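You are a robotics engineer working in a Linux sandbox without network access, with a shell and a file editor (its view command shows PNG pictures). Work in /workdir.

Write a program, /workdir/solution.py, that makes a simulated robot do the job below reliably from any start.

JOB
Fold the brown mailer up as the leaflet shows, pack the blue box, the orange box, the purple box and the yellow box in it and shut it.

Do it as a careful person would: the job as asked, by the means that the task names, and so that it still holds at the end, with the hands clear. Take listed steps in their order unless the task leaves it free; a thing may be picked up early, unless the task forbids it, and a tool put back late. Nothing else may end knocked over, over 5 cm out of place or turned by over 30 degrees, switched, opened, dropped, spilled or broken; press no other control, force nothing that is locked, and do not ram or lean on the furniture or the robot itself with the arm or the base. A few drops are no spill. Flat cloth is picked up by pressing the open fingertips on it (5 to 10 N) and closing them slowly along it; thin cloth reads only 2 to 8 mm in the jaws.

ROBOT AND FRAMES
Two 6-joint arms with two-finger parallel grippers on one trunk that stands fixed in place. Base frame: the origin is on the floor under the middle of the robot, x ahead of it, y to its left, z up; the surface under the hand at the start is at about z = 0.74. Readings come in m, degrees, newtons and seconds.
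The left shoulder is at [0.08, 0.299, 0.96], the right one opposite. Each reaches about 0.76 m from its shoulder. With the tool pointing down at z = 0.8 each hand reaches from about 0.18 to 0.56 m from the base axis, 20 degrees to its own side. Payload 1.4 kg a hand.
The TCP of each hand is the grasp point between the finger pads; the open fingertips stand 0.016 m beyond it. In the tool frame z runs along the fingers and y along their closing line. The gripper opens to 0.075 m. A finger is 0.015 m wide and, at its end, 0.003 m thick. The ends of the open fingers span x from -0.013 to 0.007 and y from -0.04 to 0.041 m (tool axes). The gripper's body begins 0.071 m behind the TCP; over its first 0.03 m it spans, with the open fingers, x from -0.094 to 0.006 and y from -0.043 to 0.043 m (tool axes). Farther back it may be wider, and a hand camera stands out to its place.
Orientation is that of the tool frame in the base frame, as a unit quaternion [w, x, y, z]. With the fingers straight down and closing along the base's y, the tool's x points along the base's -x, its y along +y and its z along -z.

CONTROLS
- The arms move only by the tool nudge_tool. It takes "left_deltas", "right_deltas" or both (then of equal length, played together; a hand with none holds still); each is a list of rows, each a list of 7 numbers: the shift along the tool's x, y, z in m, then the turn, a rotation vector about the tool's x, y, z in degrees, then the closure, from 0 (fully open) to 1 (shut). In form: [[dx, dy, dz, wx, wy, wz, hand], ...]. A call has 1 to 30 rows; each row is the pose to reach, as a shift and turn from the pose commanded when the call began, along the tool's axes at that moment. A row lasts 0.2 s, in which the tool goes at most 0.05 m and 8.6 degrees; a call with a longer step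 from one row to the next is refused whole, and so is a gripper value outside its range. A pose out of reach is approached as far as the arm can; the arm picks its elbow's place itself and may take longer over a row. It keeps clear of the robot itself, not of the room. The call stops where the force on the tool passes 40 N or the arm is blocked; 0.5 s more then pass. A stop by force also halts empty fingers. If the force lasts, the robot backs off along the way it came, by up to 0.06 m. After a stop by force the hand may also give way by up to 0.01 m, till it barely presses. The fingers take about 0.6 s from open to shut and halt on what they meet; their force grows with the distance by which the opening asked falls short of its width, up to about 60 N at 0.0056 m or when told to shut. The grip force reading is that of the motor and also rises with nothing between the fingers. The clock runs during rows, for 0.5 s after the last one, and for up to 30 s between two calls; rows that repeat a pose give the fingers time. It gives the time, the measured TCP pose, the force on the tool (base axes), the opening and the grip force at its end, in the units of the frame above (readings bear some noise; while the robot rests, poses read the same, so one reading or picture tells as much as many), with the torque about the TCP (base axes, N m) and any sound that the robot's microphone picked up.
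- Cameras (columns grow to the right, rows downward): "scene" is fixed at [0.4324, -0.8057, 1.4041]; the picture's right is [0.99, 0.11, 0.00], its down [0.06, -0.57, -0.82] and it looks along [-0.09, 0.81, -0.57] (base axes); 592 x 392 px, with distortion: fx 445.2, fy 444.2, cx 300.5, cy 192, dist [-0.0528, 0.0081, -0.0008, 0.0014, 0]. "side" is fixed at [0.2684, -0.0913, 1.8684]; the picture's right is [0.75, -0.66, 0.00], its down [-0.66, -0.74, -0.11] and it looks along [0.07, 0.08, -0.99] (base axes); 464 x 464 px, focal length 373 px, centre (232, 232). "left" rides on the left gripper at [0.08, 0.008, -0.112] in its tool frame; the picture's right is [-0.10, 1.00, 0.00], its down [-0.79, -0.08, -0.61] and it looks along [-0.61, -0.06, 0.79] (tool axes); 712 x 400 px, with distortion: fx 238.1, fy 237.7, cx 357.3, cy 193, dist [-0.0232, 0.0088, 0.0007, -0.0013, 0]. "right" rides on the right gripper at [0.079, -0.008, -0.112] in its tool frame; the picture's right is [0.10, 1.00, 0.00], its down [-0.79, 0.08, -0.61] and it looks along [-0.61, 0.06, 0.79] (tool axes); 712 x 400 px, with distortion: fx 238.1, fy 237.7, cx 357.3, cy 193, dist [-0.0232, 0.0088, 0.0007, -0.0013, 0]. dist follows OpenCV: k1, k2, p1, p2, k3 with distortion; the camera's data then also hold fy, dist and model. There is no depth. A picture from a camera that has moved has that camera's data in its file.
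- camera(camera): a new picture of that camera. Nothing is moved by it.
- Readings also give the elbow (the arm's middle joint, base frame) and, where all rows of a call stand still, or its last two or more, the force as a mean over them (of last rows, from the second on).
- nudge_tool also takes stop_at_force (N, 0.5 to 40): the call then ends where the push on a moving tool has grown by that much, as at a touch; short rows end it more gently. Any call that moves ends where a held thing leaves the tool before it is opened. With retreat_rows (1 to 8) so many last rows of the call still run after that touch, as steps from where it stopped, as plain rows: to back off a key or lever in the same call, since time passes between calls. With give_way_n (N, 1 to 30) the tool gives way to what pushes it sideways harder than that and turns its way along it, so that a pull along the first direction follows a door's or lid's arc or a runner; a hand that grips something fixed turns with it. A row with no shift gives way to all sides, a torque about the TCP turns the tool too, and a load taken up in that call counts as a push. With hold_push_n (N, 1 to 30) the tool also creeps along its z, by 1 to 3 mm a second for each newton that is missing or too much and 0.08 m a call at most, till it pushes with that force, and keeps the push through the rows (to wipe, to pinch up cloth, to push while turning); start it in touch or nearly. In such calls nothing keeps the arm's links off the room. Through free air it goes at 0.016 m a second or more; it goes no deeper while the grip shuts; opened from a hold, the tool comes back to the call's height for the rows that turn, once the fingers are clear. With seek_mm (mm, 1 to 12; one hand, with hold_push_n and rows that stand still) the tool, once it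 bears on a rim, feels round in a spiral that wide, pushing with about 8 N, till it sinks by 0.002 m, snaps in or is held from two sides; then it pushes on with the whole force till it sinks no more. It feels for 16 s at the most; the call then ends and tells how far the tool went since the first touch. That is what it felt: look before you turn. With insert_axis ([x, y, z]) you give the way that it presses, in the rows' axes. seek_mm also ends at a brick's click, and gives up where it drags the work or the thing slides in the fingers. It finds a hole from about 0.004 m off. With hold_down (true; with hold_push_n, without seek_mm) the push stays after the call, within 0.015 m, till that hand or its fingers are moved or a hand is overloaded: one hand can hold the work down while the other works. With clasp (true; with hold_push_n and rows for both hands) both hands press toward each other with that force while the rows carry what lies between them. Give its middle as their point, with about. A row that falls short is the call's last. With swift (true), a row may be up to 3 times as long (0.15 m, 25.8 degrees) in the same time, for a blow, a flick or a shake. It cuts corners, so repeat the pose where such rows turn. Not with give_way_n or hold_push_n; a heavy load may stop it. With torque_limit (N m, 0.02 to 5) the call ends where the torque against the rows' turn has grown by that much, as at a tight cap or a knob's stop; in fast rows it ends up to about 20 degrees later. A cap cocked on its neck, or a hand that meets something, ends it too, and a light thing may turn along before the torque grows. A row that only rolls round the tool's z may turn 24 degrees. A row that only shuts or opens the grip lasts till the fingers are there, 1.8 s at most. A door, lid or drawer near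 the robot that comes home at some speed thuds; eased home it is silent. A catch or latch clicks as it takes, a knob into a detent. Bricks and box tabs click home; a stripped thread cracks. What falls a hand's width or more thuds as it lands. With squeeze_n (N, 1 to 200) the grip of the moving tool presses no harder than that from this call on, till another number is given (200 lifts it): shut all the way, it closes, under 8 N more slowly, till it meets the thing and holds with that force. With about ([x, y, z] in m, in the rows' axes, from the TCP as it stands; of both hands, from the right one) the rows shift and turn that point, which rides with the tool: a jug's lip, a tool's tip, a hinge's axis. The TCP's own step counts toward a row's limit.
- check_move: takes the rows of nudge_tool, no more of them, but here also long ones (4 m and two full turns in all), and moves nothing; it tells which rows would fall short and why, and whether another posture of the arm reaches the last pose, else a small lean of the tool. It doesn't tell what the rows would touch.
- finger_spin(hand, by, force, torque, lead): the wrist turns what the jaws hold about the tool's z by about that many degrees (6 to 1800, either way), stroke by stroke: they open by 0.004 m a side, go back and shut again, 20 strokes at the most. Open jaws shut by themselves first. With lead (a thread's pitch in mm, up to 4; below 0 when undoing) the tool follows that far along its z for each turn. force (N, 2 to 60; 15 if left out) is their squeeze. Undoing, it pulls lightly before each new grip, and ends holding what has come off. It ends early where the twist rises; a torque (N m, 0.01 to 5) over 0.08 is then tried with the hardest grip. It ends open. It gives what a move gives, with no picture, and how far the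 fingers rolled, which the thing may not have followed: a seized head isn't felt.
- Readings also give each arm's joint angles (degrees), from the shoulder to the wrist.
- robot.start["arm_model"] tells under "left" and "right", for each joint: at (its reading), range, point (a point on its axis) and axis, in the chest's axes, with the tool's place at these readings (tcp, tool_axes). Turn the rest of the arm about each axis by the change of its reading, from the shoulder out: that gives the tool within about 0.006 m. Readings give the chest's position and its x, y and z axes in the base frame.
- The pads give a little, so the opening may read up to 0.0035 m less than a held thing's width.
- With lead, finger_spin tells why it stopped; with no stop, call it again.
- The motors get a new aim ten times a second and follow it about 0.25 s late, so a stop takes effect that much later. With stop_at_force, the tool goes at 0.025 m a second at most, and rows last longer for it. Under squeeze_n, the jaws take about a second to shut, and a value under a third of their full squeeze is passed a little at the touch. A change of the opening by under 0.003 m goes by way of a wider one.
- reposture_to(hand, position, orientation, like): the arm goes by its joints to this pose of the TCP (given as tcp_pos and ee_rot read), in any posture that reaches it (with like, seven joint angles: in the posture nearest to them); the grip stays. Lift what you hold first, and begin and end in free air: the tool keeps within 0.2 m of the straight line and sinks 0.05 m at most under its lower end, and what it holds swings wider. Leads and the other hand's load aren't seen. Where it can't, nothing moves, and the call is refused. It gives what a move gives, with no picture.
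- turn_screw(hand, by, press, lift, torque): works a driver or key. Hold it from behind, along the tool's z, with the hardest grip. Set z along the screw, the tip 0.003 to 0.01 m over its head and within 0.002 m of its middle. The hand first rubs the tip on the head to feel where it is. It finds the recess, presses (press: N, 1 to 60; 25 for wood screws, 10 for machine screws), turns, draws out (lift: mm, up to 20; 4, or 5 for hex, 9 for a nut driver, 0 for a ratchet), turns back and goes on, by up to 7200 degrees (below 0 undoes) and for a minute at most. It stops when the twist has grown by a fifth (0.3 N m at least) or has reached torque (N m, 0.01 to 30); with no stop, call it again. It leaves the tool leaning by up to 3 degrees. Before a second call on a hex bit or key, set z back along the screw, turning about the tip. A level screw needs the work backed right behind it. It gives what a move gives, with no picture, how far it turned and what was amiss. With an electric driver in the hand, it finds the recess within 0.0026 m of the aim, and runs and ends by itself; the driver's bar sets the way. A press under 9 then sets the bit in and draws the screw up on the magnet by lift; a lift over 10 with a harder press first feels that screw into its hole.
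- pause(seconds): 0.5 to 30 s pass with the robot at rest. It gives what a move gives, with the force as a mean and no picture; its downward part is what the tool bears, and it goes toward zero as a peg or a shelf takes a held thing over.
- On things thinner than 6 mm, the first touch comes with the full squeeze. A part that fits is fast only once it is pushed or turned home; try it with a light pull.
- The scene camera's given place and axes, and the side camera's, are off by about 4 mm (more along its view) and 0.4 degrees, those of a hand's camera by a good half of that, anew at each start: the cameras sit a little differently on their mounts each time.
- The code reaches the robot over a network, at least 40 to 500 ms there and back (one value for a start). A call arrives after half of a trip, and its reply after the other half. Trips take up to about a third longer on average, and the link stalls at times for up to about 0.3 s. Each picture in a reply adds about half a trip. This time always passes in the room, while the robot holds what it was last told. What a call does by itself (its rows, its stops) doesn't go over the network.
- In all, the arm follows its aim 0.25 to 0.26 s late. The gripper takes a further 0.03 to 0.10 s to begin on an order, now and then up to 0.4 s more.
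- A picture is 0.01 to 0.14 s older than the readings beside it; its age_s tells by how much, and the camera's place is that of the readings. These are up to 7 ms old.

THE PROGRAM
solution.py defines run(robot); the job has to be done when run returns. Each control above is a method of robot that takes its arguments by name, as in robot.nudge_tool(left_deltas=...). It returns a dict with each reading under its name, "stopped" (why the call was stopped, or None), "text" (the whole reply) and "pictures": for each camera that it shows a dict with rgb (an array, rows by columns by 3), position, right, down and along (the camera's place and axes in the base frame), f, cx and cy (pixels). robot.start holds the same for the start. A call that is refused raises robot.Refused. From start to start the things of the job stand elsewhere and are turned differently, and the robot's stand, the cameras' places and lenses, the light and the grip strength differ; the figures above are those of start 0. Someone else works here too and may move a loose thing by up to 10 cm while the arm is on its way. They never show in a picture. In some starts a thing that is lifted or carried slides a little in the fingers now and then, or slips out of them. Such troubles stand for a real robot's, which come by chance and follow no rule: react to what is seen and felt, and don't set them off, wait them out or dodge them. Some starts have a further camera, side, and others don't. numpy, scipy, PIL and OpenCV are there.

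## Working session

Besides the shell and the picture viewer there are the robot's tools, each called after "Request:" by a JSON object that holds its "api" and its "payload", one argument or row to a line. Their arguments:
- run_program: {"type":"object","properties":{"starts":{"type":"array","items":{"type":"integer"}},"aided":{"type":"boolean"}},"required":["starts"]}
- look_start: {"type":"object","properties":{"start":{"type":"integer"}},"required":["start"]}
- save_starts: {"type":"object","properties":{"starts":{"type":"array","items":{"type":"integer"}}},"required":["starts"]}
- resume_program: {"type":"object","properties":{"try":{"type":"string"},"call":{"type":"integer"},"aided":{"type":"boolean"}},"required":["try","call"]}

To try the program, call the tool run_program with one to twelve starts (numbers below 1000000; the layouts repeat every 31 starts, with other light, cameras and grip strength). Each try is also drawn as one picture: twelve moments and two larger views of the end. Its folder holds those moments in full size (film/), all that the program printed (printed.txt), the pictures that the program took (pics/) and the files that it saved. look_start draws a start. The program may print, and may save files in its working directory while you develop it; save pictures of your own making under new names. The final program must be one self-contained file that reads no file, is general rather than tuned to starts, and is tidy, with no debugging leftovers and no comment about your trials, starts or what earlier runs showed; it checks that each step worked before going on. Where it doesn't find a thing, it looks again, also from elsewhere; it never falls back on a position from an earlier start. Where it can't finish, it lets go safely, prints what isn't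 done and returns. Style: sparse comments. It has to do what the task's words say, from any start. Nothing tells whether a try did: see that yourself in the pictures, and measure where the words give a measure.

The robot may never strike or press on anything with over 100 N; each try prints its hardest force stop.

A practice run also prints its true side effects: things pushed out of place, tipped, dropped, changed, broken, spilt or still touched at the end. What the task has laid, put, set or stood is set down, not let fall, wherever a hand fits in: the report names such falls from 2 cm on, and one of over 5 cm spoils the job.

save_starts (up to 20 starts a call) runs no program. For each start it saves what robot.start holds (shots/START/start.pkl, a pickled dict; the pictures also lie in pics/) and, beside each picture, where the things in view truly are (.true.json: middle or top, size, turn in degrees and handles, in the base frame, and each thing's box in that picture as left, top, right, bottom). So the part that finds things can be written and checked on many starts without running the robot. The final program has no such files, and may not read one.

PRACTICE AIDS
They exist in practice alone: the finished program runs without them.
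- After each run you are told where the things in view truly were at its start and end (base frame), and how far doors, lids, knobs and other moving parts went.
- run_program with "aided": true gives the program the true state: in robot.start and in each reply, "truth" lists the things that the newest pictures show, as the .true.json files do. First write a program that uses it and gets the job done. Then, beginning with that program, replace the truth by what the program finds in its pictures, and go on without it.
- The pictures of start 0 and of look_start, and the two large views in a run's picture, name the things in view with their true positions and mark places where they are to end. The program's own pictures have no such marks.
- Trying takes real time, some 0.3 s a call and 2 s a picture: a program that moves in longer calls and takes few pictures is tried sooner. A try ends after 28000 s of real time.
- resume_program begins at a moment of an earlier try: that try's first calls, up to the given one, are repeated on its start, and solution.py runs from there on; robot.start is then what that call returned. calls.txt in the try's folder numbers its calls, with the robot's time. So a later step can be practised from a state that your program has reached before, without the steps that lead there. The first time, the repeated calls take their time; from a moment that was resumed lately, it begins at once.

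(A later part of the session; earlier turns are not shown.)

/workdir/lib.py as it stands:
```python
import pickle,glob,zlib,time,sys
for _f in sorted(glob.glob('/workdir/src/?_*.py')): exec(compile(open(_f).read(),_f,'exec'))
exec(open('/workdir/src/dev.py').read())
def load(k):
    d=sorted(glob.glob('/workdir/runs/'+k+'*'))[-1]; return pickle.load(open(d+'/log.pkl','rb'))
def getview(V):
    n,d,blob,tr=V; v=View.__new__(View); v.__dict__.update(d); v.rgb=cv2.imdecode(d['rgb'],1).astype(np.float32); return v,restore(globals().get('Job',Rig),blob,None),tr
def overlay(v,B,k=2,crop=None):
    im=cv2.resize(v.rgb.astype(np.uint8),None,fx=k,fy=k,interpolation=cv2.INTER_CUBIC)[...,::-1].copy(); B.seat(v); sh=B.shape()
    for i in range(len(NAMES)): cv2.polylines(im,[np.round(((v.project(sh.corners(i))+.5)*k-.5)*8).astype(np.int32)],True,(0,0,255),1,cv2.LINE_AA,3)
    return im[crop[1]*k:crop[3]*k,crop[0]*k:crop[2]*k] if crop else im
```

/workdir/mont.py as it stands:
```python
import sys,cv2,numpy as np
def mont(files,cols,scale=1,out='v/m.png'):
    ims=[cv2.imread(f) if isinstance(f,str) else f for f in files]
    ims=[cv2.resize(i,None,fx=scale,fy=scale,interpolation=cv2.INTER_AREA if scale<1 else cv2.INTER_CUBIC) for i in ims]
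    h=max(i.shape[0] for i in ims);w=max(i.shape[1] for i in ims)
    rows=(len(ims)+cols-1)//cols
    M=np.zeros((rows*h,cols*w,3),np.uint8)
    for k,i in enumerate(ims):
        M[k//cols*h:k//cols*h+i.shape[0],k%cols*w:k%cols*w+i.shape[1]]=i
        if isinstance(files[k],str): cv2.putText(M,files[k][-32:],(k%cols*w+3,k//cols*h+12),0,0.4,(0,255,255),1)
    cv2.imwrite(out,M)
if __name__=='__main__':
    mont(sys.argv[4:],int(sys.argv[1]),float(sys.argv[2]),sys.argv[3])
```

Request:
{"api": "run_program", "payload": {
  "starts": [64,69,71,72,73,74,75,76],
  "aided": true
}}

```text
start 64: the program ran to its end; ended at 1268 s after 622 calls; force stops 0; side effects: none; picture: runs/101_start64/film.png
truly, at the start (base frame, m): brown mailer middle [0.44, 0.054, 0.741], turned -103.0 degrees; blue box middle [0.383, 0.377, 0.757], turned -138.0 degrees; brown mailer inside top [0.444, 0.053, 0.743], turned -103.0 degrees; orange box middle [0.609, 0.283, 0.754], turned 18.0 degrees; purple box middle [0.306, -0.275, 0.754], turned 67.0 degrees; yellow box middle [0.458, -0.296, 0.751], turned -3.0 degrees; brown mailer front wall middle [0.359, 0.072, 0.741], turned to 0.0 degrees (shut 90.0, open 0.0); brown mailer left front ear middle [0.387, 0.193, 0.741], turned to -0.0 degrees (shut 90.0, open 0.0); brown mailer right front ear middle [0.333, -0.05, 0.741], turned to -0.0 degrees (shut 90.0, open 0.0); brown mailer right inner wall middle [0.399, -0.134, 0.741], turned to 0.0 degrees (shut 90.0, open 0.0); brown mailer right wall top middle [0.405, -0.104, 0.741], turned to 0.0 degrees (shut 90.0, open 0.0); brown mailer left outer wall middle [0.469, 0.182, 0.741], turned to -0.0 degrees (shut 90.0, open 0.0); brown mailer right outer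 wall middle [0.412, -0.074, 0.741], turned to -0.0 degrees (shut 90.0, open 0.0); brown mailer left wall top middle [0.476, 0.212, 0.741], turned to 0.0 degrees (shut 90.0, open 0.0); brown mailer left inner wall middle [0.482, 0.241, 0.741], turned to 0.0 degrees (shut 90.0, open 0.0); brown mailer right back ear middle [0.494, -0.086, 0.741], turned to 0.0 degrees (shut 90.0, open 0.0)
truly, at the end (base frame, m): brown mailer middle [0.401, -0.012, 0.741], turned -91.0 degrees; blue box middle [0.359, 0.453, 0.757], turned -180.0 degrees; brown mailer inside top [0.405, -0.012, 0.743], turned -91.0 degrees; orange box middle [0.486, 0.449, 0.754], turned -1.0 degrees; purple box middle [0.487, -0.443, 0.754], turned -1.0 degrees; yellow box middle [0.366, -0.441, 0.751], turned 0.0 degrees; brown mailer left wall top middle [0.405, 0.125, 0.788], turned to 34.5 degrees (shut 90.0, open 0.0); brown mailer right inner wall middle [0.397, -0.191, 0.768], turned to 2.5 degrees (shut 90.0, open 0.0); brown mailer left inner wall middle [0.404, 0.1, 0.801], turned to 72.9 degrees (shut 90.0, open 0.0); brown mailer right lid wing middle [0.456, -0.125, 0.853], turned to 0.2 degrees (shut 90.0, open 0.0); brown mailer left lid wing middle [0.462, 0.099, 0.853], turned to 0.5 degrees (shut 90.0, open 0.0); brown mailer right front ear middle [0.366, -0.119, 0.767], turned to 69.7 degrees (shut 90.0, open 0.0); brown mailer right wall top middle [0.397, -0.172, 0.745], turned to 48.5 degrees (shut 90.0, open 0.0); brown mailer left outer wall middle [0.405, 0.108, 0.763], turned to 52.1 degrees (shut 90.0, open 0.0); brown mailer left front ear middle [0.373, 0.089, 0.767], turned to 89.3 degrees (shut 90.0, open 0.0); brown mailer right outer wall middle [0.398, -0.143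, 0.742], turned to 0.6 degrees (shut 90.0, open 0.0)
truly, parts that move: brown mailer front wall turns from 90 (shut) to 0 (open) degrees: 0 at the start, 0 to 161.5 on the way, 91.4 at the end; brown mailer left front ear turns from 90 (shut) to 0 (open) degrees: -0 at the start, -78.9 to 153 on the way, 89.3 at the end; brown mailer right front ear turns from 90 (shut) to 0 (open) degrees: -0 at the start, -78.9 to 143.4 on the way, 69.7 at the end; brown mailer right inner wall turns from 90 (shut) to 0 (open) degrees: 0 at the start, 0 to 13.6 on the way, 2.5 at the end; brown mailer right wall top turns from 90 (shut) to 0 (open) degrees: 0 at the start, 0 to 89.8 on the way, 48.5 at the end; brown mailer left outer wall turns from 90 (shut) to 0 (open) degrees: -0 at the start, -0 to 90.5 on the way, 52.1 at the end; brown mailer right outer wall turns from 90 (shut) to 0 (open) degrees: -0 at the start, -1.1 to 9.1 on the way, 0.6 at the end; brown mailer left wall top turns from 90 (shut) to 0 (open) degrees: 0 at the start, 0 to 60.8 on the way, 34.5 at the end

start 69: the program ran to its end; ended at 1588 s after 658 calls; force stops 0; side effects: none; picture: runs/101_start69/film.png
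truly, at the start (base frame, m): brown mailer middle [0.419, -0.109, 0.741], turned -35.0 degrees; blue box middle [0.484, 0.28, 0.757], turned -108.0 degrees; brown mailer inside top [0.421, -0.106, 0.743], turned -35.0 degrees; orange box middle [0.323, 0.123, 0.754], turned -156.0 degrees; purple box middle [0.393, -0.367, 0.754], turned -44.0 degrees; yellow box middle [0.335, -0.277, 0.751], turned 162.0 degrees; brown mailer right front ear middle [0.474, -0.248, 0.741], turned to -0.0 degrees (shut 90.0, open 0.0); brown mailer front wall middle [0.371, -0.178, 0.741], turned to 0.0 degrees (shut 90.0, open 0.0); brown mailer left inner wall middle [0.261, 0.001, 0.741], turned to 0.0 degrees (shut 90.0, open 0.0); brown mailer left wall top middle [0.286, -0.017, 0.741], turned to 0.0 degrees (shut 90.0, open 0.0); brown mailer left back ear middle [0.363, 0.03, 0.741], turned to 0.0 degrees (shut 90.0, open 0.0); brown mailer left outer wall middle [0.311, -0.034, 0.741], turned to -0.0 degrees (shut 90.0, open 0.0); brown mailer right outer wall middle [0.526, -0.183, 0.741], turned to -0.0 degrees (shut 90.0, open 0.0); brown mailer left lid wing middle [0.422, 0.093, 0.741], turned to 0.0 degrees (shut 90.0, open 0.0); brown mailer right wall top middle [0.552, -0.201, 0.741], turned to 0.0 degrees (shut 90.0, open 0.0); brown mailer left front ear middle [0.269, -0.106, 0.741], turned to -0.0 degrees (shut 90.0, open 0.0)
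truly, at the end (base frame, m): brown mailer middle [0.407, -0.003, 0.741], turned -91.0 degrees; blue box middle [0.389, 0.03, 0.76], turned -92.0 degrees; brown mailer inside top [0.411, -0.003, 0.743], turned -91.0 degrees; orange box middle [0.436, 0.036, 0.757], turned 89.0 degrees; purple box middle [0.43, -0.041, 0.757], turned 89.0 degrees; brown mailer right wall top middle [0.405, -0.103, 0.796], turned to 93.8 degrees (shut 90.0, open 0.0); brown mailer left wall top middle [0.41, 0.098, 0.796], turned to 92.8 degrees (shut 90.0, open 0.0); brown mailer right outer wall middle [0.405, -0.106, 0.769], turned to 89.5 degrees (shut 90.0, open 0.0); brown mailer left outer wall middle [0.41, 0.101, 0.769], turned to 89.5 degrees (shut 90.0, open 0.0); brown mailer right lid wing middle [0.405, -0.095, 0.774], turned to 89.3 degrees (shut 90.0, open 0.0); brown mailer right inner wall middle [0.405, -0.099, 0.769], turned to 85.5 degrees (shut 90.0, open 0.0); brown mailer left lid wing middle [0.41, 0.09, 0.774], turned to 89.2 degrees (shut 90.0, open 0.0); brown mailer left inner wall middle [0.41, 0.094, 0.769], turned to 86.5 degrees (shut 90.0, open 0.0); brown mailer lid middle [0.408, -0.003, 0.794], turned to 90.9 degrees (shut 90.0, open 0.0); brown mailer front wall middle [0.35, -0.001, 0.769], turned to 88.3 degrees (shut 90.0, open 0.0); brown mailer tuck flap middle [0.353, -0.001, 0.768], turned to 88.6 degrees (shut 90.0, open 0.0)
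truly, parts that move: brown mailer right front ear turns from 90 (shut) to 0 (open) degrees: -0 at the start, -78.8 to 153.3 on the way, 89.5 at the end; brown mailer front wall turns from 90 (shut) to 0 (open) degrees: 0 at the start, 0 to 161.4 on the way, 88.3 at the end; brown mailer left inner wall turns from 90 (shut) to 0 (open) degrees: 0 at the start, -6.2 to 107.7 on the way, 86.5 at the end; brown mailer left wall top turns from 90 (shut) to 0 (open) degrees: 0 at the start, 0 to 100 on the way, 92.8 at the end; brown mailer left back ear turns from 90 (shut) to 0 (open) degrees: 0 at the start, -78.6 to 153.8 on the way, 89.5 at the end; brown mailer left outer wall turns from 90 (shut) to 0 (open) degrees: -0 at the start, -2.3 to 90.5 on the way, 89.5 at the end; brown mailer right outer wall turns from 90 (shut) to 0 (open) degrees: -0 at the start, -0.1 to 90.6 on the way, 89.5 at the end; brown mailer left lid wing turns from 90 (shut) to 0 (open) degrees: 0 at the start, -0.1 to 164.2 on the way, 89.2 at the end

start 71: the program ran to its end; ended at 1559 s after 620 calls; force stops 0; side effects: none; picture: runs/101_start71/film.png
truly, at the start (base frame, m): brown mailer middle [0.389, 0.063, 0.741], turned -79.0 degrees; blue box middle [0.495, 0.326, 0.757], turned -93.0 degrees; brown mailer inside top [0.393, 0.064, 0.743], turned -79.0 degrees; orange box middle [0.639, 0.275, 0.754], turned -24.0 degrees; purple box middle [0.523, -0.209, 0.754], turned 57.0 degrees; yellow box middle [0.402, -0.244, 0.751], turned 69.0 degrees; brown mailer left wall top middle [0.358, 0.222, 0.741], turned to 0.0 degrees (shut 90.0, open 0.0); brown mailer left outer wall middle [0.364, 0.192, 0.741], turned to -0.0 degrees (shut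 90.0, open 0.0); brown mailer left inner wall middle [0.353, 0.252, 0.741], turned to 0.0 degrees (shut 90.0, open 0.0); brown mailer left front ear middle [0.284, 0.17, 0.741], turned to -0.0 degrees (shut 90.0, open 0.0); brown mailer left back ear middle [0.447, 0.202, 0.741], turned to 0.0 degrees (shut 90.0, open 0.0); brown mailer front wall middle [0.307, 0.048, 0.741], turned to 0.0 degrees (shut 90.0, open 0.0); brown mailer back wall middle [0.472, 0.079, 0.741], turned to -0.0 degrees (shut 90.0, open 0.0); brown mailer left lid wing middle [0.532, 0.205, 0.741], turned to 0.0 degrees (shut 90.0, open 0.0); brown mailer lid middle [0.553, 0.095, 0.741], turned to -0.0 degrees (shut 90.0, open 0.0); brown mailer right front ear middle [0.332, -0.075, 0.741], turned to -0.0 degrees (shut 90.0, open 0.0)
truly, at the end (base frame, m): brown mailer middle [0.405, -0.003, 0.741], turned -91.0 degrees; blue box middle [0.389, 0.028, 0.76], turned -91.0 degrees; brown mailer inside top [0.409, -0.003, 0.743], turned -91.0 degrees; orange box middle [0.433, 0.033, 0.757], turned -90.0 degrees; purple box middle [0.434, -0.04, 0.757], turned 88.0 degrees; yellow box middle [0.388, -0.056, 0.754], turned 89.0 degrees; brown mailer right wall top middle [0.404, -0.103, 0.796], turned to 92.5 degrees (shut 90.0, open 0.0); brown mailer left wall top middle [0.407, 0.097, 0.796], turned to 93.2 degrees (shut 90.0, open 0.0); brown mailer right outer wall middle [0.404, -0.106, 0.769], turned to 89.5 degrees (shut 90.0, open 0.0); brown mailer left outer wall middle [0.407, 0.101, 0.769], turned to 89.5 degrees (shut 90.0, open 0.0); brown mailer right lid wing middle [0.404, -0.095, 0.774], turned to 89.2 degrees (shut 90.0, open 0.0); brown mailer left lid wing middle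 [0.407, 0.089, 0.774], turned to 90.0 degrees (shut 90.0, open 0.0); brown mailer right inner wall middle [0.404, -0.099, 0.769], turned to 86.8 degrees (shut 90.0, open 0.0); brown mailer left inner wall middle [0.407, 0.093, 0.769], turned to 86.1 degrees (shut 90.0, open 0.0); brown mailer lid middle [0.406, -0.003, 0.794], turned to 90.9 degrees (shut 90.0, open 0.0); brown mailer front wall middle [0.348, -0.002, 0.769], turned to 89.0 degrees (shut 90.0, open 0.0)
truly, parts that move: brown mailer left wall top turns from 90 (shut) to 0 (open) degrees: 0 at the start, 0 to 105.1 on the way, 93.2 at the end; brown mailer left outer wall turns from 90 (shut) to 0 (open) degrees: -0 at the start, -0 to 90.4 on the way, 89.5 at the end; brown mailer left inner wall turns from 90 (shut) to 0 (open) degrees: 0 at the start, -5.5 to 100.3 on the way, 86.1 at the end; brown mailer left front ear turns from 90 (shut) to 0 (open) degrees: -0 at the start, -78.9 to 151.4 on the way, 89.5 at the end; brown mailer left back ear turns from 90 (shut) to 0 (open) degrees: 0 at the start, -78.8 to 150.6 on the way, 89.5 at the end; brown mailer front wall turns from 90 (shut) to 0 (open) degrees: 0 at the start, 0 to 161.5 on the way, 89 at the end; brown mailer back wall turns from 90 (shut) to 0 (open) degrees: -0 at the start, -0.1 to 162.6 on the way, 91.4 at the end; brown mailer left lid wing turns from 90 (shut) to 0 (open) degrees: 0 at the start, 0 to 165.1 on the way, 90 at the end

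start 72: the program ran to its end; ended at 1322 s after 641 calls; force stops 0; side effects: none; picture: runs/101_start72/film.png
truly, at the start (base frame, m): brown mailer middle [0.355, 0.032, 0.741], turned -54.0 degrees; blue box middle [0.346, 0.28, 0.757], turned -55.0 degrees; brown mailer inside top [0.358, 0.035, 0.743], turned -54.0 degrees; orange box middle [0.45, 0.386, 0.754], turned -50.0 degrees; purple box middle [0.281, -0.169, 0.754], turned 47.0 degrees; yellow box middle [0.342, -0.313, 0.751], turned 75.0 degrees; brown mailer left back ear middle [0.348, 0.182, 0.741], turned to 0.0 degrees (shut 90.0, open 0.0); brown mailer right front ear middle [0.362, -0.117, 0.741], turned to -0.0 degrees (shut 90.0, open 0.0); brown mailer left lid wing middle [0.424, 0.222, 0.741], turned to 0.0 degrees (shut 90.0, open 0.0); brown mailer left outer wall middle [0.278, 0.138, 0.741], turned to -0.0 degrees (shut 90.0, open 0.0); brown mailer left wall top middle [0.259, 0.163, 0.741], turned to 0.0 degrees (shut 90.0, open 0.0); brown mailer front wall middle [0.287, -0.017, 0.741], turned to 0.0 degrees (shut 90.0, open 0.0); brown mailer back wall middle [0.423, 0.082, 0.741], turned to -0.0 degrees (shut 90.0, open 0.0); brown mailer left inner wall middle [0.242, 0.188, 0.741], turned to 0.0 degrees (shut 90.0, open 0.0); brown mailer right outer wall middle [0.432, -0.073, 0.741], turned to -0.0 degrees (shut 90.0, open 0.0); brown mailer lid middle [0.489, 0.131, 0.741], turned to -0.0 degrees (shut 90.0, open 0.0)
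truly, at the end (base frame, m): brown mailer middle [0.407, -0.003, 0.741], turned -90.0 degrees; blue box middle [0.387, 0.027, 0.76], turned -90.0 degrees; brown mailer inside top [0.411, -0.003, 0.743], turned -90.0 degrees; orange box middle [0.431, 0.036, 0.757], turned -89.0 degrees; purple box middle [0.432, -0.04, 0.757], turned 89.0 degrees; brown mailer right wall top middle [0.407, -0.104, 0.796], turned to 92.7 degrees (shut 90.0, open 0.0); brown mailer left wall top middle [0.407, 0.097, 0.796], turned to 92.1 degrees (shut 90.0, open 0.0); brown mailer right outer wall middle [0.407, -0.107, 0.769], turned to 89.5 degrees (shut 90.0, open 0.0); brown mailer left outer wall middle [0.407, 0.1, 0.769], turned to 89.5 degrees (shut 90.0, open 0.0); brown mailer right lid wing middle [0.407, -0.096, 0.774], turned to 88.8 degrees (shut 90.0, open 0.0); brown mailer left lid wing middle [0.407, 0.089, 0.774], turned to 89.3 degrees (shut 90.0, open 0.0); brown mailer right inner wall middle [0.407, -0.1, 0.769], turned to 86.6 degrees (shut 90.0, open 0.0); brown mailer left inner wall middle [0.407, 0.093, 0.769], turned to 87.2 degrees (shut 90.0, open 0.0); brown mailer lid middle [0.407, -0.003, 0.794], turned to 91.0 degrees (shut 90.0, open 0.0); brown mailer front wall middle [0.35, -0.003, 0.769], turned to 89.0 degrees (shut 90.0, open 0.0); brown mailer tuck flap middle [0.353, -0.003, 0.768], turned to 88.6 degrees (shut 90.0, open 0.0)
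truly, parts that move: brown mailer left back ear turns from 90 (shut) to 0 (open) degrees: 0 at the start, -78.8 to 149.7 on the way, 89.4 at the end; brown mailer right front ear turns from 90 (shut) to 0 (open) degrees: -0 at the start, -78.8 to 149.4 on the way, 89.5 at the end; brown mailer left lid wing turns from 90 (shut) to 0 (open) degrees: 0 at the start, 0 to 166 on the way, 89.3 at the end; brown mailer left outer wall turns from 90 (shut) to 0 (open) degrees: -0 at the start, -0.7 to 90.5 on the way, 89.5 at the end; brown mailer left wall top turns from 90 (shut) to 0 (open) degrees: 0 at the start, 0 to 100.4 on the way, 92.1 at the end; brown mailer front wall turns from 90 (shut) to 0 (open) degrees: 0 at the start, 0 to 161.5 on the way, 89 at the end; brown mailer back wall turns from 90 (shut) to 0 (open) degrees: -0 at the start, -0 to 162.4 on the way, 91.4 at the end; brown mailer left inner wall turns from 90 (shut) to 0 (open) degrees: 0 at the start, -3.3 to 110.8 on the way, 87.2 at the end

start 73: the program ran to its end; ended at 1389 s after 634 calls; force stops 0; side effects: none; picture: runs/101_start73/film.png
truly, at the start (base frame, m): brown mailer middle [0.394, 0.121, 0.741], turned -103.0 degrees; blue box middle [0.316, 0.445, 0.757], turned -170.0 degrees; brown mailer inside top [0.398, 0.12, 0.743], turned -103.0 degrees; orange box middle [0.612, 0.312, 0.754], turned -84.0 degrees; purple box middle [0.423, -0.171, 0.754], turned -92.0 degrees; yellow box middle [0.357, -0.213, 0.751], turned 115.0 degrees; brown mailer right front ear middle [0.286, 0.017, 0.741], turned to -0.0 degrees (shut 90.0, open 0.0); brown mailer right wall top middle [0.359, -0.037, 0.741], turned to 0.0 degrees (shut 90.0, open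 0.0); brown mailer right inner wall middle [0.353, -0.067, 0.741], turned to 0.0 degrees (shut 90.0, open 0.0); brown mailer right outer wall middle [0.366, -0.007, 0.741], turned to -0.0 degrees (shut 90.0, open 0.0); brown mailer front wall middle [0.313, 0.139, 0.741], turned to 0.0 degrees (shut 90.0, open 0.0); brown mailer right back ear middle [0.448, -0.019, 0.741], turned to 0.0 degrees (shut 90.0, open 0.0); brown mailer left front ear middle [0.341, 0.26, 0.741], turned to -0.0 degrees (shut 90.0, open 0.0); brown mailer left outer wall middle [0.423, 0.249, 0.741], turned to -0.0 degrees (shut 90.0, open 0.0); brown mailer left wall top middle [0.43, 0.279, 0.741], turned to 0.0 degrees (shut 90.0, open 0.0); brown mailer back wall middle [0.476, 0.102, 0.741], turned to -0.0 degrees (shut 90.0, open 0.0)
truly, at the end (base frame, m): brown mailer middle [0.409, 0.0, 0.741], turned -90.0 degrees; blue box middle [0.392, 0.033, 0.76], turned 90.0 degrees; brown mailer inside top [0.413, 0.0, 0.743], turned -90.0 degrees; orange box middle [0.435, 0.036, 0.757], turned -88.0 degrees; purple box middle [0.437, -0.04, 0.757], turned -91.0 degrees; brown mailer right wall top middle [0.409, -0.1, 0.796], turned to 93.4 degrees (shut 90.0, open 0.0); brown mailer left wall top middle [0.409, 0.1, 0.796], turned to 91.9 degrees (shut 90.0, open 0.0); brown mailer right outer wall middle [0.409, -0.103, 0.769], turned to 89.5 degrees (shut 90.0, open 0.0); brown mailer left outer wall middle [0.409, 0.104, 0.769], turned to 89.5 degrees (shut 90.0, open 0.0); brown mailer right lid wing middle [0.409, -0.092, 0.774], turned to 89.4 degrees (shut 90.0, open 0.0); brown mailer right inner wall middle [0.409, -0.096, 0.769], turned to 85.9 degrees (shut 90.0, open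 0.0); brown mailer left lid wing middle [0.409, 0.092, 0.774], turned to 89.8 degrees (shut 90.0, open 0.0); brown mailer left inner wall middle [0.409, 0.097, 0.769], turned to 87.4 degrees (shut 90.0, open 0.0); brown mailer lid middle [0.409, 0.0, 0.794], turned to 91.0 degrees (shut 90.0, open 0.0); brown mailer front wall middle [0.352, 0.0, 0.769], turned to 89.0 degrees (shut 90.0, open 0.0); brown mailer tuck flap middle [0.355, 0.0, 0.768], turned to 88.6 degrees (shut 90.0, open 0.0)
truly, parts that move: brown mailer right front ear turns from 90 (shut) to 0 (open) degrees: -0 at the start, -78.9 to 150.4 on the way, 89.5 at the end; brown mailer right wall top turns from 90 (shut) to 0 (open) degrees: 0 at the start, 0 to 102.2 on the way, 93.4 at the end; brown mailer right inner wall turns from 90 (shut) to 0 (open) degrees: 0 at the start, -3 to 102.9 on the way, 85.9 at the end; brown mailer right outer wall turns from 90 (shut) to 0 (open) degrees: -0 at the start, -1.5 to 90.5 on the way, 89.5 at the end; brown mailer front wall turns from 90 (shut) to 0 (open) degrees: 0 at the start, 0 to 161.4 on the way, 89 at the end; brown mailer right back ear turns from 90 (shut) to 0 (open) degrees: 0 at the start, -78.6 to 146.2 on the way, 89.5 at the end; brown mailer left front ear turns from 90 (shut) to 0 (open) degrees: -0 at the start, -78.9 to 151 on the way, 89.5 at the end; brown mailer left outer wall turns from 90 (shut) to 0 (open) degrees: -0 at the start, -1.4 to 90.4 on the way, 89.5 at the end

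start 74: the program ran to its end; ended at 1436 s after 657 calls; force stops 1, the hardest at 40 N; side effects: none; picture: runs/101_start74/film.png
truly, at the start (base frame, m): brown mailer middle [0.303, -0.04, 0.741], turned -77.0 degrees; blue box middle [0.481, 0.328, 0.757], turned 70.0 degrees; brown mailer inside top [0.307, -0.039, 0.743], turned -77.0 degrees; orange box middle [0.544, 0.139, 0.754], turned -26.0 degrees; purple box middle [0.303, -0.332, 0.754], turned -47.0 degrees; yellow box middle [0.423, -0.278, 0.751], turned -125.0 degrees; brown mailer right wall top middle [0.34, -0.197, 0.741], turned to 0.0 degrees (shut 90.0, open 0.0); brown mailer right outer wall middle [0.333, -0.167, 0.741], turned to -0.0 degrees (shut 90.0, open 0.0); brown mailer right inner wall middle [0.347, -0.227, 0.741], turned to 0.0 degrees (shut 90.0, open 0.0); brown mailer left back ear middle [0.355, 0.101, 0.741], turned to 0.0 degrees (shut 90.0, open 0.0); brown mailer left outer wall middle [0.273, 0.088, 0.741], turned to -0.0 degrees (shut 90.0, open 0.0); brown mailer left wall top middle [0.266, 0.118, 0.741], turned to 0.0 degrees (shut 90.0, open 0.0); brown mailer left inner wall middle [0.259, 0.147, 0.741], turned to 0.0 degrees (shut 90.0, open 0.0); brown mailer right front ear middle [0.251, -0.18, 0.741], turned to -0.0 degrees (shut 90.0, open 0.0); brown mailer right back ear middle [0.412, -0.142, 0.741], turned to 0.0 degrees (shut 90.0, open 0.0); brown mailer left lid wing middle [0.441, 0.108, 0.741], turned to 0.0 degrees (shut 90.0, open 0.0)
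truly, at the end (base frame, m): brown mailer middle [0.405, -0.002, 0.741], turned -89.0 degrees; blue box middle [0.385, 0.026, 0.76], turned 90.0 degrees; brown mailer inside top [0.409, -0.002, 0.743], turned -89.0 degrees; orange box middle [0.433, 0.033, 0.757], turned -88.0 degrees; purple box middle [0.432, -0.039, 0.757], turned 89.0 degrees; yellow box middle [0.385, -0.053, 0.754], turned -90.0 degrees; brown mailer right wall top middle [0.406, -0.102, 0.796], turned to 92.3 degrees (shut 90.0, open 0.0); brown mailer left wall top middle [0.404, 0.098, 0.796], turned to 91.7 degrees (shut 90.0, open 0.0); brown mailer left outer wall middle [0.404, 0.102, 0.769], turned to 89.5 degrees (shut 90.0, open 0.0); brown mailer right outer wall middle [0.406, -0.105, 0.769], turned to 89.5 degrees (shut 90.0, open 0.0); brown mailer right lid wing middle [0.406, -0.094, 0.774], turned to 88.9 degrees (shut 90.0, open 0.0); brown mailer left lid wing middle [0.404, 0.09, 0.774], turned to 90.5 degrees (shut 90.0, open 0.0); brown mailer left inner wall middle [0.404, 0.095, 0.769], turned to 87.6 degrees (shut 90.0, open 0.0); brown mailer right inner wall middle [0.406, -0.098, 0.769], turned to 87.0 degrees (shut 90.0, open 0.0); brown mailer lid middle [0.406, -0.002, 0.794], turned to 91.0 degrees (shut 90.0, open 0.0); brown mailer front wall middle [0.348, -0.002, 0.769], turned to 89.0 degrees (shut 90.0, open 0.0)
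truly, parts that move: brown mailer right wall top turns from 90 (shut) to 0 (open) degrees: 0 at the start, 0 to 99 on the way, 92.3 at the end; brown mailer right outer wall turns from 90 (shut) to 0 (open) degrees: -0 at the start, -1.4 to 90.6 on the way, 89.5 at the end; brown mailer right inner wall turns from 90 (shut) to 0 (open) degrees: 0 at the start, -3.4 to 106.8 on the way, 87 at the end; brown mailer left back ear turns from 90 (shut) to 0 (open) degrees: 0 at the start, -78.8 to 151.3 on the way, 89.5 at the end; brown mailer left outer wall turns from 90 (shut) to 0 (open) degrees: -0 at the start, -0.9 to 90.6 on the way, 89.5 at the end; brown mailer left wall top turns from 90 (shut) to 0 (open) degrees: 0 at the start, 0 to 102.6 on the way, 91.7 at the end; brown mailer left inner wall turns from 90 (shut) to 0 (open) degrees: 0 at the start, -3.4 to 108.8 on the way, 87.6 at the end; brown mailer right front ear turns from 90 (shut) to 0 (open) degrees: -0 at the start, -78.9 to 151.2 on the way, 89.5 at the end

start 75: the program ran to its end; ended at 671 s after 321 calls; force stops 1, the hardest at 40 N; side effects: none; picture: runs/101_start75/film.png
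truly, at the start (base frame, m): brown mailer middle [0.329, 0.114, 0.741], turned -119.0 degrees; blue box middle [0.368, 0.425, 0.757], turned 41.0 degrees; brown mailer inside top [0.332, 0.112, 0.743], turned -119.0 degrees; orange box middle [0.528, 0.255, 0.754], turned 32.0 degrees; purple box middle [0.559, -0.287, 0.754], turned 93.0 degrees; yellow box middle [0.32, -0.187, 0.751], turned 55.0 degrees; brown mailer left outer wall middle [0.391, 0.229, 0.741], turned to -0.0 degrees (shut 90.0, open 0.0); brown mailer left front ear middle [0.316, 0.263, 0.741], turned to -0.0 degrees (shut 90.0, open 0.0); brown mailer left wall top middle [0.406, 0.256, 0.741], turned to 0.0 degrees (shut 90.0, open 0.0); brown mailer front wall middle [0.255, 0.154, 0.741], turned to 0.0 degrees (shut 90.0, open 0.0); brown mailer left inner wall middle [0.421, 0.283, 0.741], turned to 0.0 degrees (shut 90.0, open 0.0); brown mailer left back ear middle [0.461, 0.184, 0.741], turned to 0.0 degrees (shut 90.0, open 0.0); brown mailer right wall top middle [0.252, -0.028, 0.741], turned to 0.0 degrees (shut 90.0, open 0.0); brown mailer right outer wall middle [0.266, -0.001, 0.741], turned to -0.0 degrees (shut 90.0, open 0.0); brown mailer right inner wall middle [0.237, -0.055, 0.741], turned to 0.0 degrees (shut 90.0, open 0.0); brown mailer right back ear middle [0.342, -0.035, 0.741], turned to 0.0 degrees (shut 90.0, open 0.0)
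truly, at the end (base frame, m): brown mailer middle [0.419, -0.003, 0.741], turned -91.0 degrees; blue box middle [0.368, 0.425, 0.757], turned 41.0 degrees; brown mailer inside top [0.423, -0.003, 0.743], turned -91.0 degrees; orange box middle [0.49, 0.445, 0.754], turned -2.0 degrees; purple box middle [0.365, -0.452, 0.754], turned -1.0 degrees; yellow box middle [0.486, -0.452, 0.751], turned -1.0 degrees; brown mailer right inner wall middle [0.416, -0.178, 0.771], turned to 6.0 degrees (shut 90.0, open 0.0); brown mailer left inner wall middle [0.423, 0.175, 0.77], turned to 1.2 degrees (shut 90.0, open 0.0); brown mailer left front ear middle [0.356, 0.123, 0.766], turned to -1.3 degrees (shut 90.0, open 0.0); brown mailer right front ear middle [0.35, -0.126, 0.766], turned to -1.3 degrees (shut 90.0, open 0.0); brown mailer left wall top middle [0.423, 0.158, 0.745], turned to 54.3 degrees (shut 90.0, open 0.0); brown mailer right wall top middle [0.416, -0.163, 0.745], turned to 54.5 degrees (shut 90.0, open 0.0); brown mailer left lid wing middle [0.495, 0.108, 0.851], turned to 0.1 degrees (shut 90.0, open 0.0); brown mailer right lid wing middle [0.49, -0.116, 0.851], turned to 0.6 degrees (shut 90.0, open 0.0); brown mailer left outer wall middle [0.422, 0.128, 0.742], turned to 0.5 degrees (shut 90.0, open 0.0); brown mailer right outer wall middle [0.417, -0.134, 0.742], turned to 0.6 degrees (shut 90.0, open 0.0)
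truly, parts that move: brown mailer left outer wall turns from 90 (shut) to 0 (open) degrees: -0 at the start, -0.9 to 6.9 on the way, 0.5 at the end; brown mailer left front ear turns from 90 (shut) to 0 (open) degrees: -0 at the start, -1.4 to 0.3 on the way, -1.3 at the end; brown mailer left wall top turns from 90 (shut) to 0 (open) degrees: 0 at the start, -0.2 to 98.8 on the way, 54.3 at the end; brown mailer front wall turns from 90 (shut) to 0 (open) degrees: 0 at the start, 0 to 130.3 on the way, 69.5 at the end; brown mailer left inner wall turns from 90 (shut) to 0 (open) degrees: 0 at the start, -0.2 to 11.6 on the way, 1.2 at the end; brown mailer left back ear turns from 90 (shut) to 0 (open) degrees: 0 at the start, -78.8 to 0.1 on the way, -42.3 at the end; brown mailer right wall top turns from 90 (shut) to 0 (open) degrees: 0 at the start, 0 to 99 on the way, 54.5 at the end; brown mailer right outer wall turns from 90 (shut) to 0 (open) degrees: -0 at the start, -0.1 to 4.8 on the way, 0.6 at the end

start 76: the program ran to its end; ended at 1354 s after 613 calls; force stops 0; side effects: none; picture: runs/101_start76/film.png
truly, at the start (base frame, m): brown mailer middle [0.457, 0.137, 0.741], turned -77.0 degrees; blue box middle [0.677, 0.428, 0.757], turned -152.0 degrees; brown mailer inside top [0.461, 0.137, 0.743], turned -77.0 degrees; orange box middle [0.489, 0.507, 0.754], turned 141.0 degrees; purple box middle [0.376, -0.105, 0.754], turned 103.0 degrees; yellow box middle [0.615, -0.133, 0.751], turned 7.0 degrees; brown mailer left front ear middle [0.349, 0.24, 0.741], turned to -0.0 degrees (shut 90.0, open 0.0); brown mailer left outer wall middle [0.428, 0.264, 0.741], turned to -0.0 degrees (shut 90.0, open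 0.0); brown mailer left wall top middle [0.421, 0.294, 0.741], turned to 0.0 degrees (shut 90.0, open 0.0); brown mailer left inner wall middle [0.415, 0.324, 0.741], turned to 0.0 degrees (shut 90.0, open 0.0); brown mailer front wall middle [0.375, 0.118, 0.741], turned to 0.0 degrees (shut 90.0, open 0.0); brown mailer left back ear middle [0.51, 0.276, 0.741], turned to 0.0 degrees (shut 90.0, open 0.0); brown mailer back wall middle [0.539, 0.155, 0.741], turned to -0.0 degrees (shut 90.0, open 0.0); brown mailer right front ear middle [0.403, -0.003, 0.741], turned to -0.0 degrees (shut 90.0, open 0.0); brown mailer left lid wing middle [0.596, 0.282, 0.741], turned to 0.0 degrees (shut 90.0, open 0.0); brown mailer right outer wall middle [0.485, 0.009, 0.741], turned to -0.0 degrees (shut 90.0, open 0.0)
truly, at the end (base frame, m): brown mailer middle [0.408, -0.001, 0.741], turned -92.0 degrees; blue box middle [0.391, 0.034, 0.76], turned 88.0 degrees; brown mailer inside top [0.412, -0.001, 0.743], turned -92.0 degrees; orange box middle [0.433, 0.035, 0.757], turned 89.0 degrees; purple box middle [0.427, -0.043, 0.757], turned 88.0 degrees; brown mailer right wall top middle [0.404, -0.101, 0.796], turned to 92.1 degrees (shut 90.0, open 0.0); brown mailer left wall top middle [0.412, 0.099, 0.796], turned to 93.0 degrees (shut 90.0, open 0.0); brown mailer right outer wall middle [0.404, -0.105, 0.769], turned to 89.5 degrees (shut 90.0, open 0.0); brown mailer right lid wing middle [0.404, -0.094, 0.774], turned to 88.9 degrees (shut 90.0, open 0.0); brown mailer right inner wall middle [0.404, -0.098, 0.769], turned to 87.1 degrees (shut 90.0, open 0.0); brown mailer left outer wall middle [0.412, 0.102, 0.769], turned to 89.5 degrees (shut 90.0,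 open 0.0); brown mailer left lid wing middle [0.411, 0.091, 0.774], turned to 89.5 degrees (shut 90.0, open 0.0); brown mailer left inner wall middle [0.412, 0.095, 0.769], turned to 86.3 degrees (shut 90.0, open 0.0); brown mailer lid middle [0.408, -0.001, 0.794], turned to 91.0 degrees (shut 90.0, open 0.0); brown mailer front wall middle [0.351, 0.001, 0.769], turned to 89.0 degrees (shut 90.0, open 0.0); brown mailer tuck flap middle [0.354, 0.001, 0.768], turned to 88.6 degrees (shut 90.0, open 0.0)
truly, parts that move: brown mailer left front ear turns from 90 (shut) to 0 (open) degrees: -0 at the start, -78.9 to 151.8 on the way, 89.5 at the end; brown mailer left outer wall turns from 90 (shut) to 0 (open) degrees: -0 at the start, -0.1 to 90.5 on the way, 89.5 at the end; brown mailer left wall top turns from 90 (shut) to 0 (open) degrees: 0 at the start, 0 to 98.4 on the way, 93 at the end; brown mailer left inner wall turns from 90 (shut) to 0 (open) degrees: 0 at the start, -3.7 to 109.5 on the way, 86.3 at the end; brown mailer front wall turns from 90 (shut) to 0 (open) degrees: 0 at the start, 0 to 161.6 on the way, 89 at the end; brown mailer left back ear turns from 90 (shut) to 0 (open) degrees: 0 at the start, -78.8 to 149.2 on the way, 89.5 at the end; brown mailer back wall turns from 90 (shut) to 0 (open) degrees: -0 at the start, -0 to 162.5 on the way, 91.4 at the end; brown mailer right front ear turns from 90 (shut) to 0 (open) degrees: -0 at the start, -78.9 to 147.8 on the way, 89.5 at the end
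```

```bash
cd /workdir && ./an
```

```text
start64 search×3 drag×2 raise_inner×4 carry×3 raise_outer×1 roll_side×5 press_side×1 let_go×1 |  481 roll_side -1 M(1 -5 0) clicks 0 li72 lo52 lt34 495 press_side -1 M(-1 -4 0) clicks 0 lbe89 506 roll_side -1 M(0 -2 -1) clicks 0 li122 lo90 lt56 507 let_go stopped in row 5 (left hand): the held thing left the tool; the comman 552 roll_side -1 M(1 -5 0) clicks 0 582 roll_side -1 M(1 -4 -1) clicks 0 612 roll_side -1 M(2 -5 0) clicks 0 EXC Failed('a crease does not stay folded') [('body', 1976), ('roll_sides', 1729), ('lock_side', 1719), ('insi
start69 drag×3 carry×2 | [-385 283 16 ]0 [386 237 16 ]0 [-317 -186 19 ]-1 [ 524 -211 13 ]-1
start71 drag×1 carry×2 | [-355 264 16 ]0 [365 286 16 ]-1 [-307 -175 19 ]1 [ 533 -171 13 ]0
start72 drag×1 carry×3 | [-394 233 16 ]1 [36 25 16]-1 [-30 -20 19]0 [ 52 -20 13]0
start73 drag×2 carry×2 | [-355 264 16 ]2 [40 29 16]-2 [-33 -16 19]0 [ 54 -17 13]0
start74 drag×1 carry×2 roll_side×3 let_go×1 | [-35 28 16]1 [375 264 16 ]-1 [-283 -195 19 ]-1 [ 506 -219 13 ]-1 365 roll_side -1 M(2 1 0) clicks 0 li106 lo90 lt75 366 let_go stopped in row 16 (left hand): the force on the tool passed its limit 407 roll_side 1 M(1 0 0) clicks 0 rbe89 ri62 ro88 rt56
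      365 stopped in row 16 (left hand): the force on the tool passed 
start75 drag×1 carry×2 fold_front×4 let_go×1 |  239 let_go stopped in row 3 (right hand): the force on the tool passed its limit EXC Failed('a crease does not stay folded') [('body', 1976), ('raise_walls', 1693), ('insist', 1668)]
      238 stopped in row 3 (right hand): the force on the tool passed 
start76 drag×1 carry×2 | [-369 237 16 ]1 [413 205 16 ]0 [-344 -182 19 ]0 [ 548 -221 13 ]0
```

```bash
cd /workdir && ./all 100 150 101_start64 | head -40; ./all 12 170 101_start75; ./fl 101_start75 226 240 200
```

```text
### runs/101_start64
42 search orange
54 search purple
66 search yellow
66 survey M(-2 -6 0) 
143 drag M(41 -45 13) 
160 drag M(12 -17 1) 
188 raise_inner 1 M(-6 -5 -1) rt49 |197#58 0.71 
219 raise_inner -1 M(-2 -7 0) li5 lo9 lt3 |228#62 0.77 lo-9
250 raise_inner -1 M(-3 -7 0) li10 lt6 |259#66 0.78 lo-7 li-5
281 raise_inner -1 M(0 -5 1) li28 lo5 lt16 |290#70 0.82 lo-5 lt+28 li-24
298 break_walls M(0 -8 0) B16 F33 lo9 |307#74 0.75 lo-9 lt+38 li-27
314 lift_lid M(0 -5 -1) B31 |323#78 0.76 lo-7 lt+38 li-28
336 fold_back M(-2 -7 1) B82 lbe-44 lo6 rbe-44 |345#82 0.79 lo-6 lt+37 li-27
350 carry 0 M(1 -2 0) lo9 |359#86 0.75 lo-9 lt+38 li-28
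369 fold_front M(-2 -2 -2) F96 lfe-45 lo5 rfe-45 |378#90 0.79 lo-5 lt+37 li-27
383 carry 0 M(0 -2 0) lo9 |392#94 0.79 lo-9 lt+38 li-29
405 tuck_ears 1 M(0 -5 0) F83 rbe76 rfe83 |414#98 0.79 lo-9 lt+39 li-29
427 tuck_ears -1 M(0 -5 0) B84 lbe84 lfe90 lo5 |436#102 0.81 lo-5 lt+39 li-28
446 square_walls M(0 -5 0) B91 F92 |455#106 0.80 lo-5 lt+38 li-28
464 raise_outer -1 M(0 -6 1) lo44
481 roll_side -1 M(1 -5 0) clicks 0 li72 lo52 lt34 |491#110 0.76 lo+30 lt+45 li+27
495 press_side -1 M(-1 -4 0) clicks 0 lbe89
506 roll_side -1 M(0 -2 -1) clicks 0 li122 lo90 lt56
507 let_go stopped in row 5 (left hand): the held thing left the tool; the comman |518#114 0.82 lt+61 li+27
523 carry 0 M(9 -3 0) B88 rfe70 ri3 |532#118 0.81 lt+60 li+22 rfe+10
552 roll_side -1 M(1 -5 0) clicks 0 |562#122 0.83 lt+55 li+28 rfe+10
582 roll_side -1 M(1 -4 -1) clicks 0 |592#126 0.82 lt+53 li+26 rfe+10
612 roll_side -1 M(2 -5 0) clicks 0 |622#130 0.83 lt+52 li+25 rfe+10
EXC Failed('a crease does not stay folded') [('body', 1976), ('roll_sides', 1729), ('lock_side', 1719), ('insist', 1668)]
12:31:19
### runs/101_start75
154 raise_inner -1 M(6 2 1) lt47 |163#36 0.97 
171 break_walls M(2 -2 0) B15 F35 lt54 rt55 |180#40 0.92 
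187 lift_lid M(4 2 -1) B31 |196#44 0.86 
209 fold_back M(3 0 0) B82 lbe-44 rbe-44 rt49 |218#48 0.93 
223 carry 0 M(3 4 0) rt55 |232#52 0.88 
238 fold_front M(3 3 -1) F130
239 let_go stopped in row 3 (right hand): the force on the tool passed its limit |250#56 0.77 
255 carry 0 M(3 1 -1) |264#60 0.79 
274 fold_front M(3 2 -1) |283#64 0.83 
293 fold_front M(3 2 0) |302#68 0.84 
312 fold_front M(3 1 0) |321#72 0.89 
EXC Failed('a crease does not stay folded') [('body', 1976), ('raise_walls', 1693), ('insist', 1668)]
12:31:19
228 L(-185 -25 109.9)e(0 0 0)F(-1 -1 1)g50 R(184 -25 110.6)e(-1 0 1)F(1 0 2)g50 
232 L(-185 -25 109.3)e(0 0 -1)F(-1 0 0)g50 R(184 -26 109.9)e(-1 -1 0)F(0 0 2)g50 
233 R(64 8 16.0)e(-2 0 2)F(0 1 1)g0 M(4 4 1 y0) 
234 R(65 7 4.8)e(-1 -1 -1)F(-1 0 11)g0 
235 R(64 6 5.1)e(-2 -2 -1)F(-1 1 19)g0 
236 L(-62 -119 24.6)e(0 -2 -1)F(0 0 2)g46 
237 L(-62 -32 36.5)e(0 -1 0)F(-1 -9 1)g46 F130 lo0
238 L(-61 -28 40.3)e(1 1 5)F(0 -2 2)g12  stops so far: 1, the hardest at 40 N stopped in row 3 (right hand): the force on the tool passed its limit at 40 N (the readings are from after the stop); the 
240 L(-161 -5 162.2)e(-1 5 -3)F(1 1 0)g73 R(162 -13 162.4)e(2 -3 -3)F(0 -4 -2)g75  stops so far: 1, the hardest at 40 N
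```

```bash
cd /workdir && ./fl 101_start75 265 274 200; python3 - <<'E'
from lib import *
log,marks,views=load('101_start75')
for l in log[236:238]: print([x for x in l[3]['text'].split('\n') if 'force' in x or 'stop' in x])
E
cat sh.py; python3 sh.py 101_start64 3 0.7 0 1 2 3 4 5 9 10 11
```

```text
265 R(66 6 13.7)e(0 -2 0)F(1 -3 2)g0  stops so far: 1, the hardest at 40 N
266 R(66 6 5.0)e(0 -2 -1)F(-1 4 10)g0  stops so far: 1, the hardest at 40 N
267 R(66 5 4.7)e(0 -3 -1)F(-1 1 19)g0  stops so far: 1, the hardest at 40 N
268 L(-61 -95 45.0)e(1 -2 0)F(2 2 0)g45  stops so far: 1, the hardest at 40 N
269 L(-63 6 44.2)e(-1 37 7)F(-1 -3 0)g45 F71 stops so far: 1, the hardest at 40 N
270 L(-66 -3 31.5)e(-4 26 -4)F(1 4 -1)g11  stops so far: 1, the hardest at 40 N
271 L(-82 -2 6.0)e(-20 15 -12)F(0 -6 19)g13  stops so far: 1, the hardest at 40 N
273 L(-63 -72 91.0)e(-1 -1 -1)F(0 0 -2)g45 F68 stops so far: 1, the hardest at 40 N
274 R(66 6 83.6)e(0 -2 -2)F(1 -1 -2)g0  stops so far: 1, the hardest at 40 N
['left_contact_force: [-8.7, 0.6, 0.6]', 'left_finger_force: 2.8', 'right_contact_force: [1.3, 0.7, 18.2]', 'right_finger_force: 38.4']
['left_contact_force: [-1.8, -0.1, 2.4]', 'left_finger_force: 1.3', 'right_contact_force: [-1.0, -0.6, 1.3]', 'right_finger_force: 0.0', 'stops so far: 1, the hardest at 40 N', 'stopped in row 3 (right hand): the force on the tool passed its limit at 40 N (the readings are from after the stop); the commanded pose is now the measured one']
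import sys,glob,pickle,cv2,numpy as np
from mont import mont
d=sorted(glob.glob('runs/'+sys.argv[1].replace('.','')+'*'))[-1];V=pickle.load(open(d+'/log.pkl','rb'))[2];ims=[]
for k in sys.argv[4:]:
    n,v,_,_=V[int(k)];im=cv2.imdecode(v['rgb'],1)[...,::-1].copy()
    if v['name'] in('scene','side'):
        import zlib;x=pickle.loads(zlib.decompress(V[int(k)][2]))['belief'][1]['x'];c=(np.r_[x[:2],.8]-v['told_at'])@v['told_R'];u=c[:2]/c[2]*v['focal']+v['centre'];z=c[2]/v['focal'][0]/.0009
        im=cv2.warpAffine(im,np.array([[z,0,280-z*u[0]],[0,z,200-z*u[1]]]),(560,400),flags=cv2.INTER_CUBIC)
    else: im=im[:,76:636].copy()
    cv2.putText(im,'#%s call %d'%(k,n),(3,14),0,.5,(0,255,255),1);ims.append(im)
mont(ims,int(sys.argv[2]),float(sys.argv[3]),'v/a.png')
```

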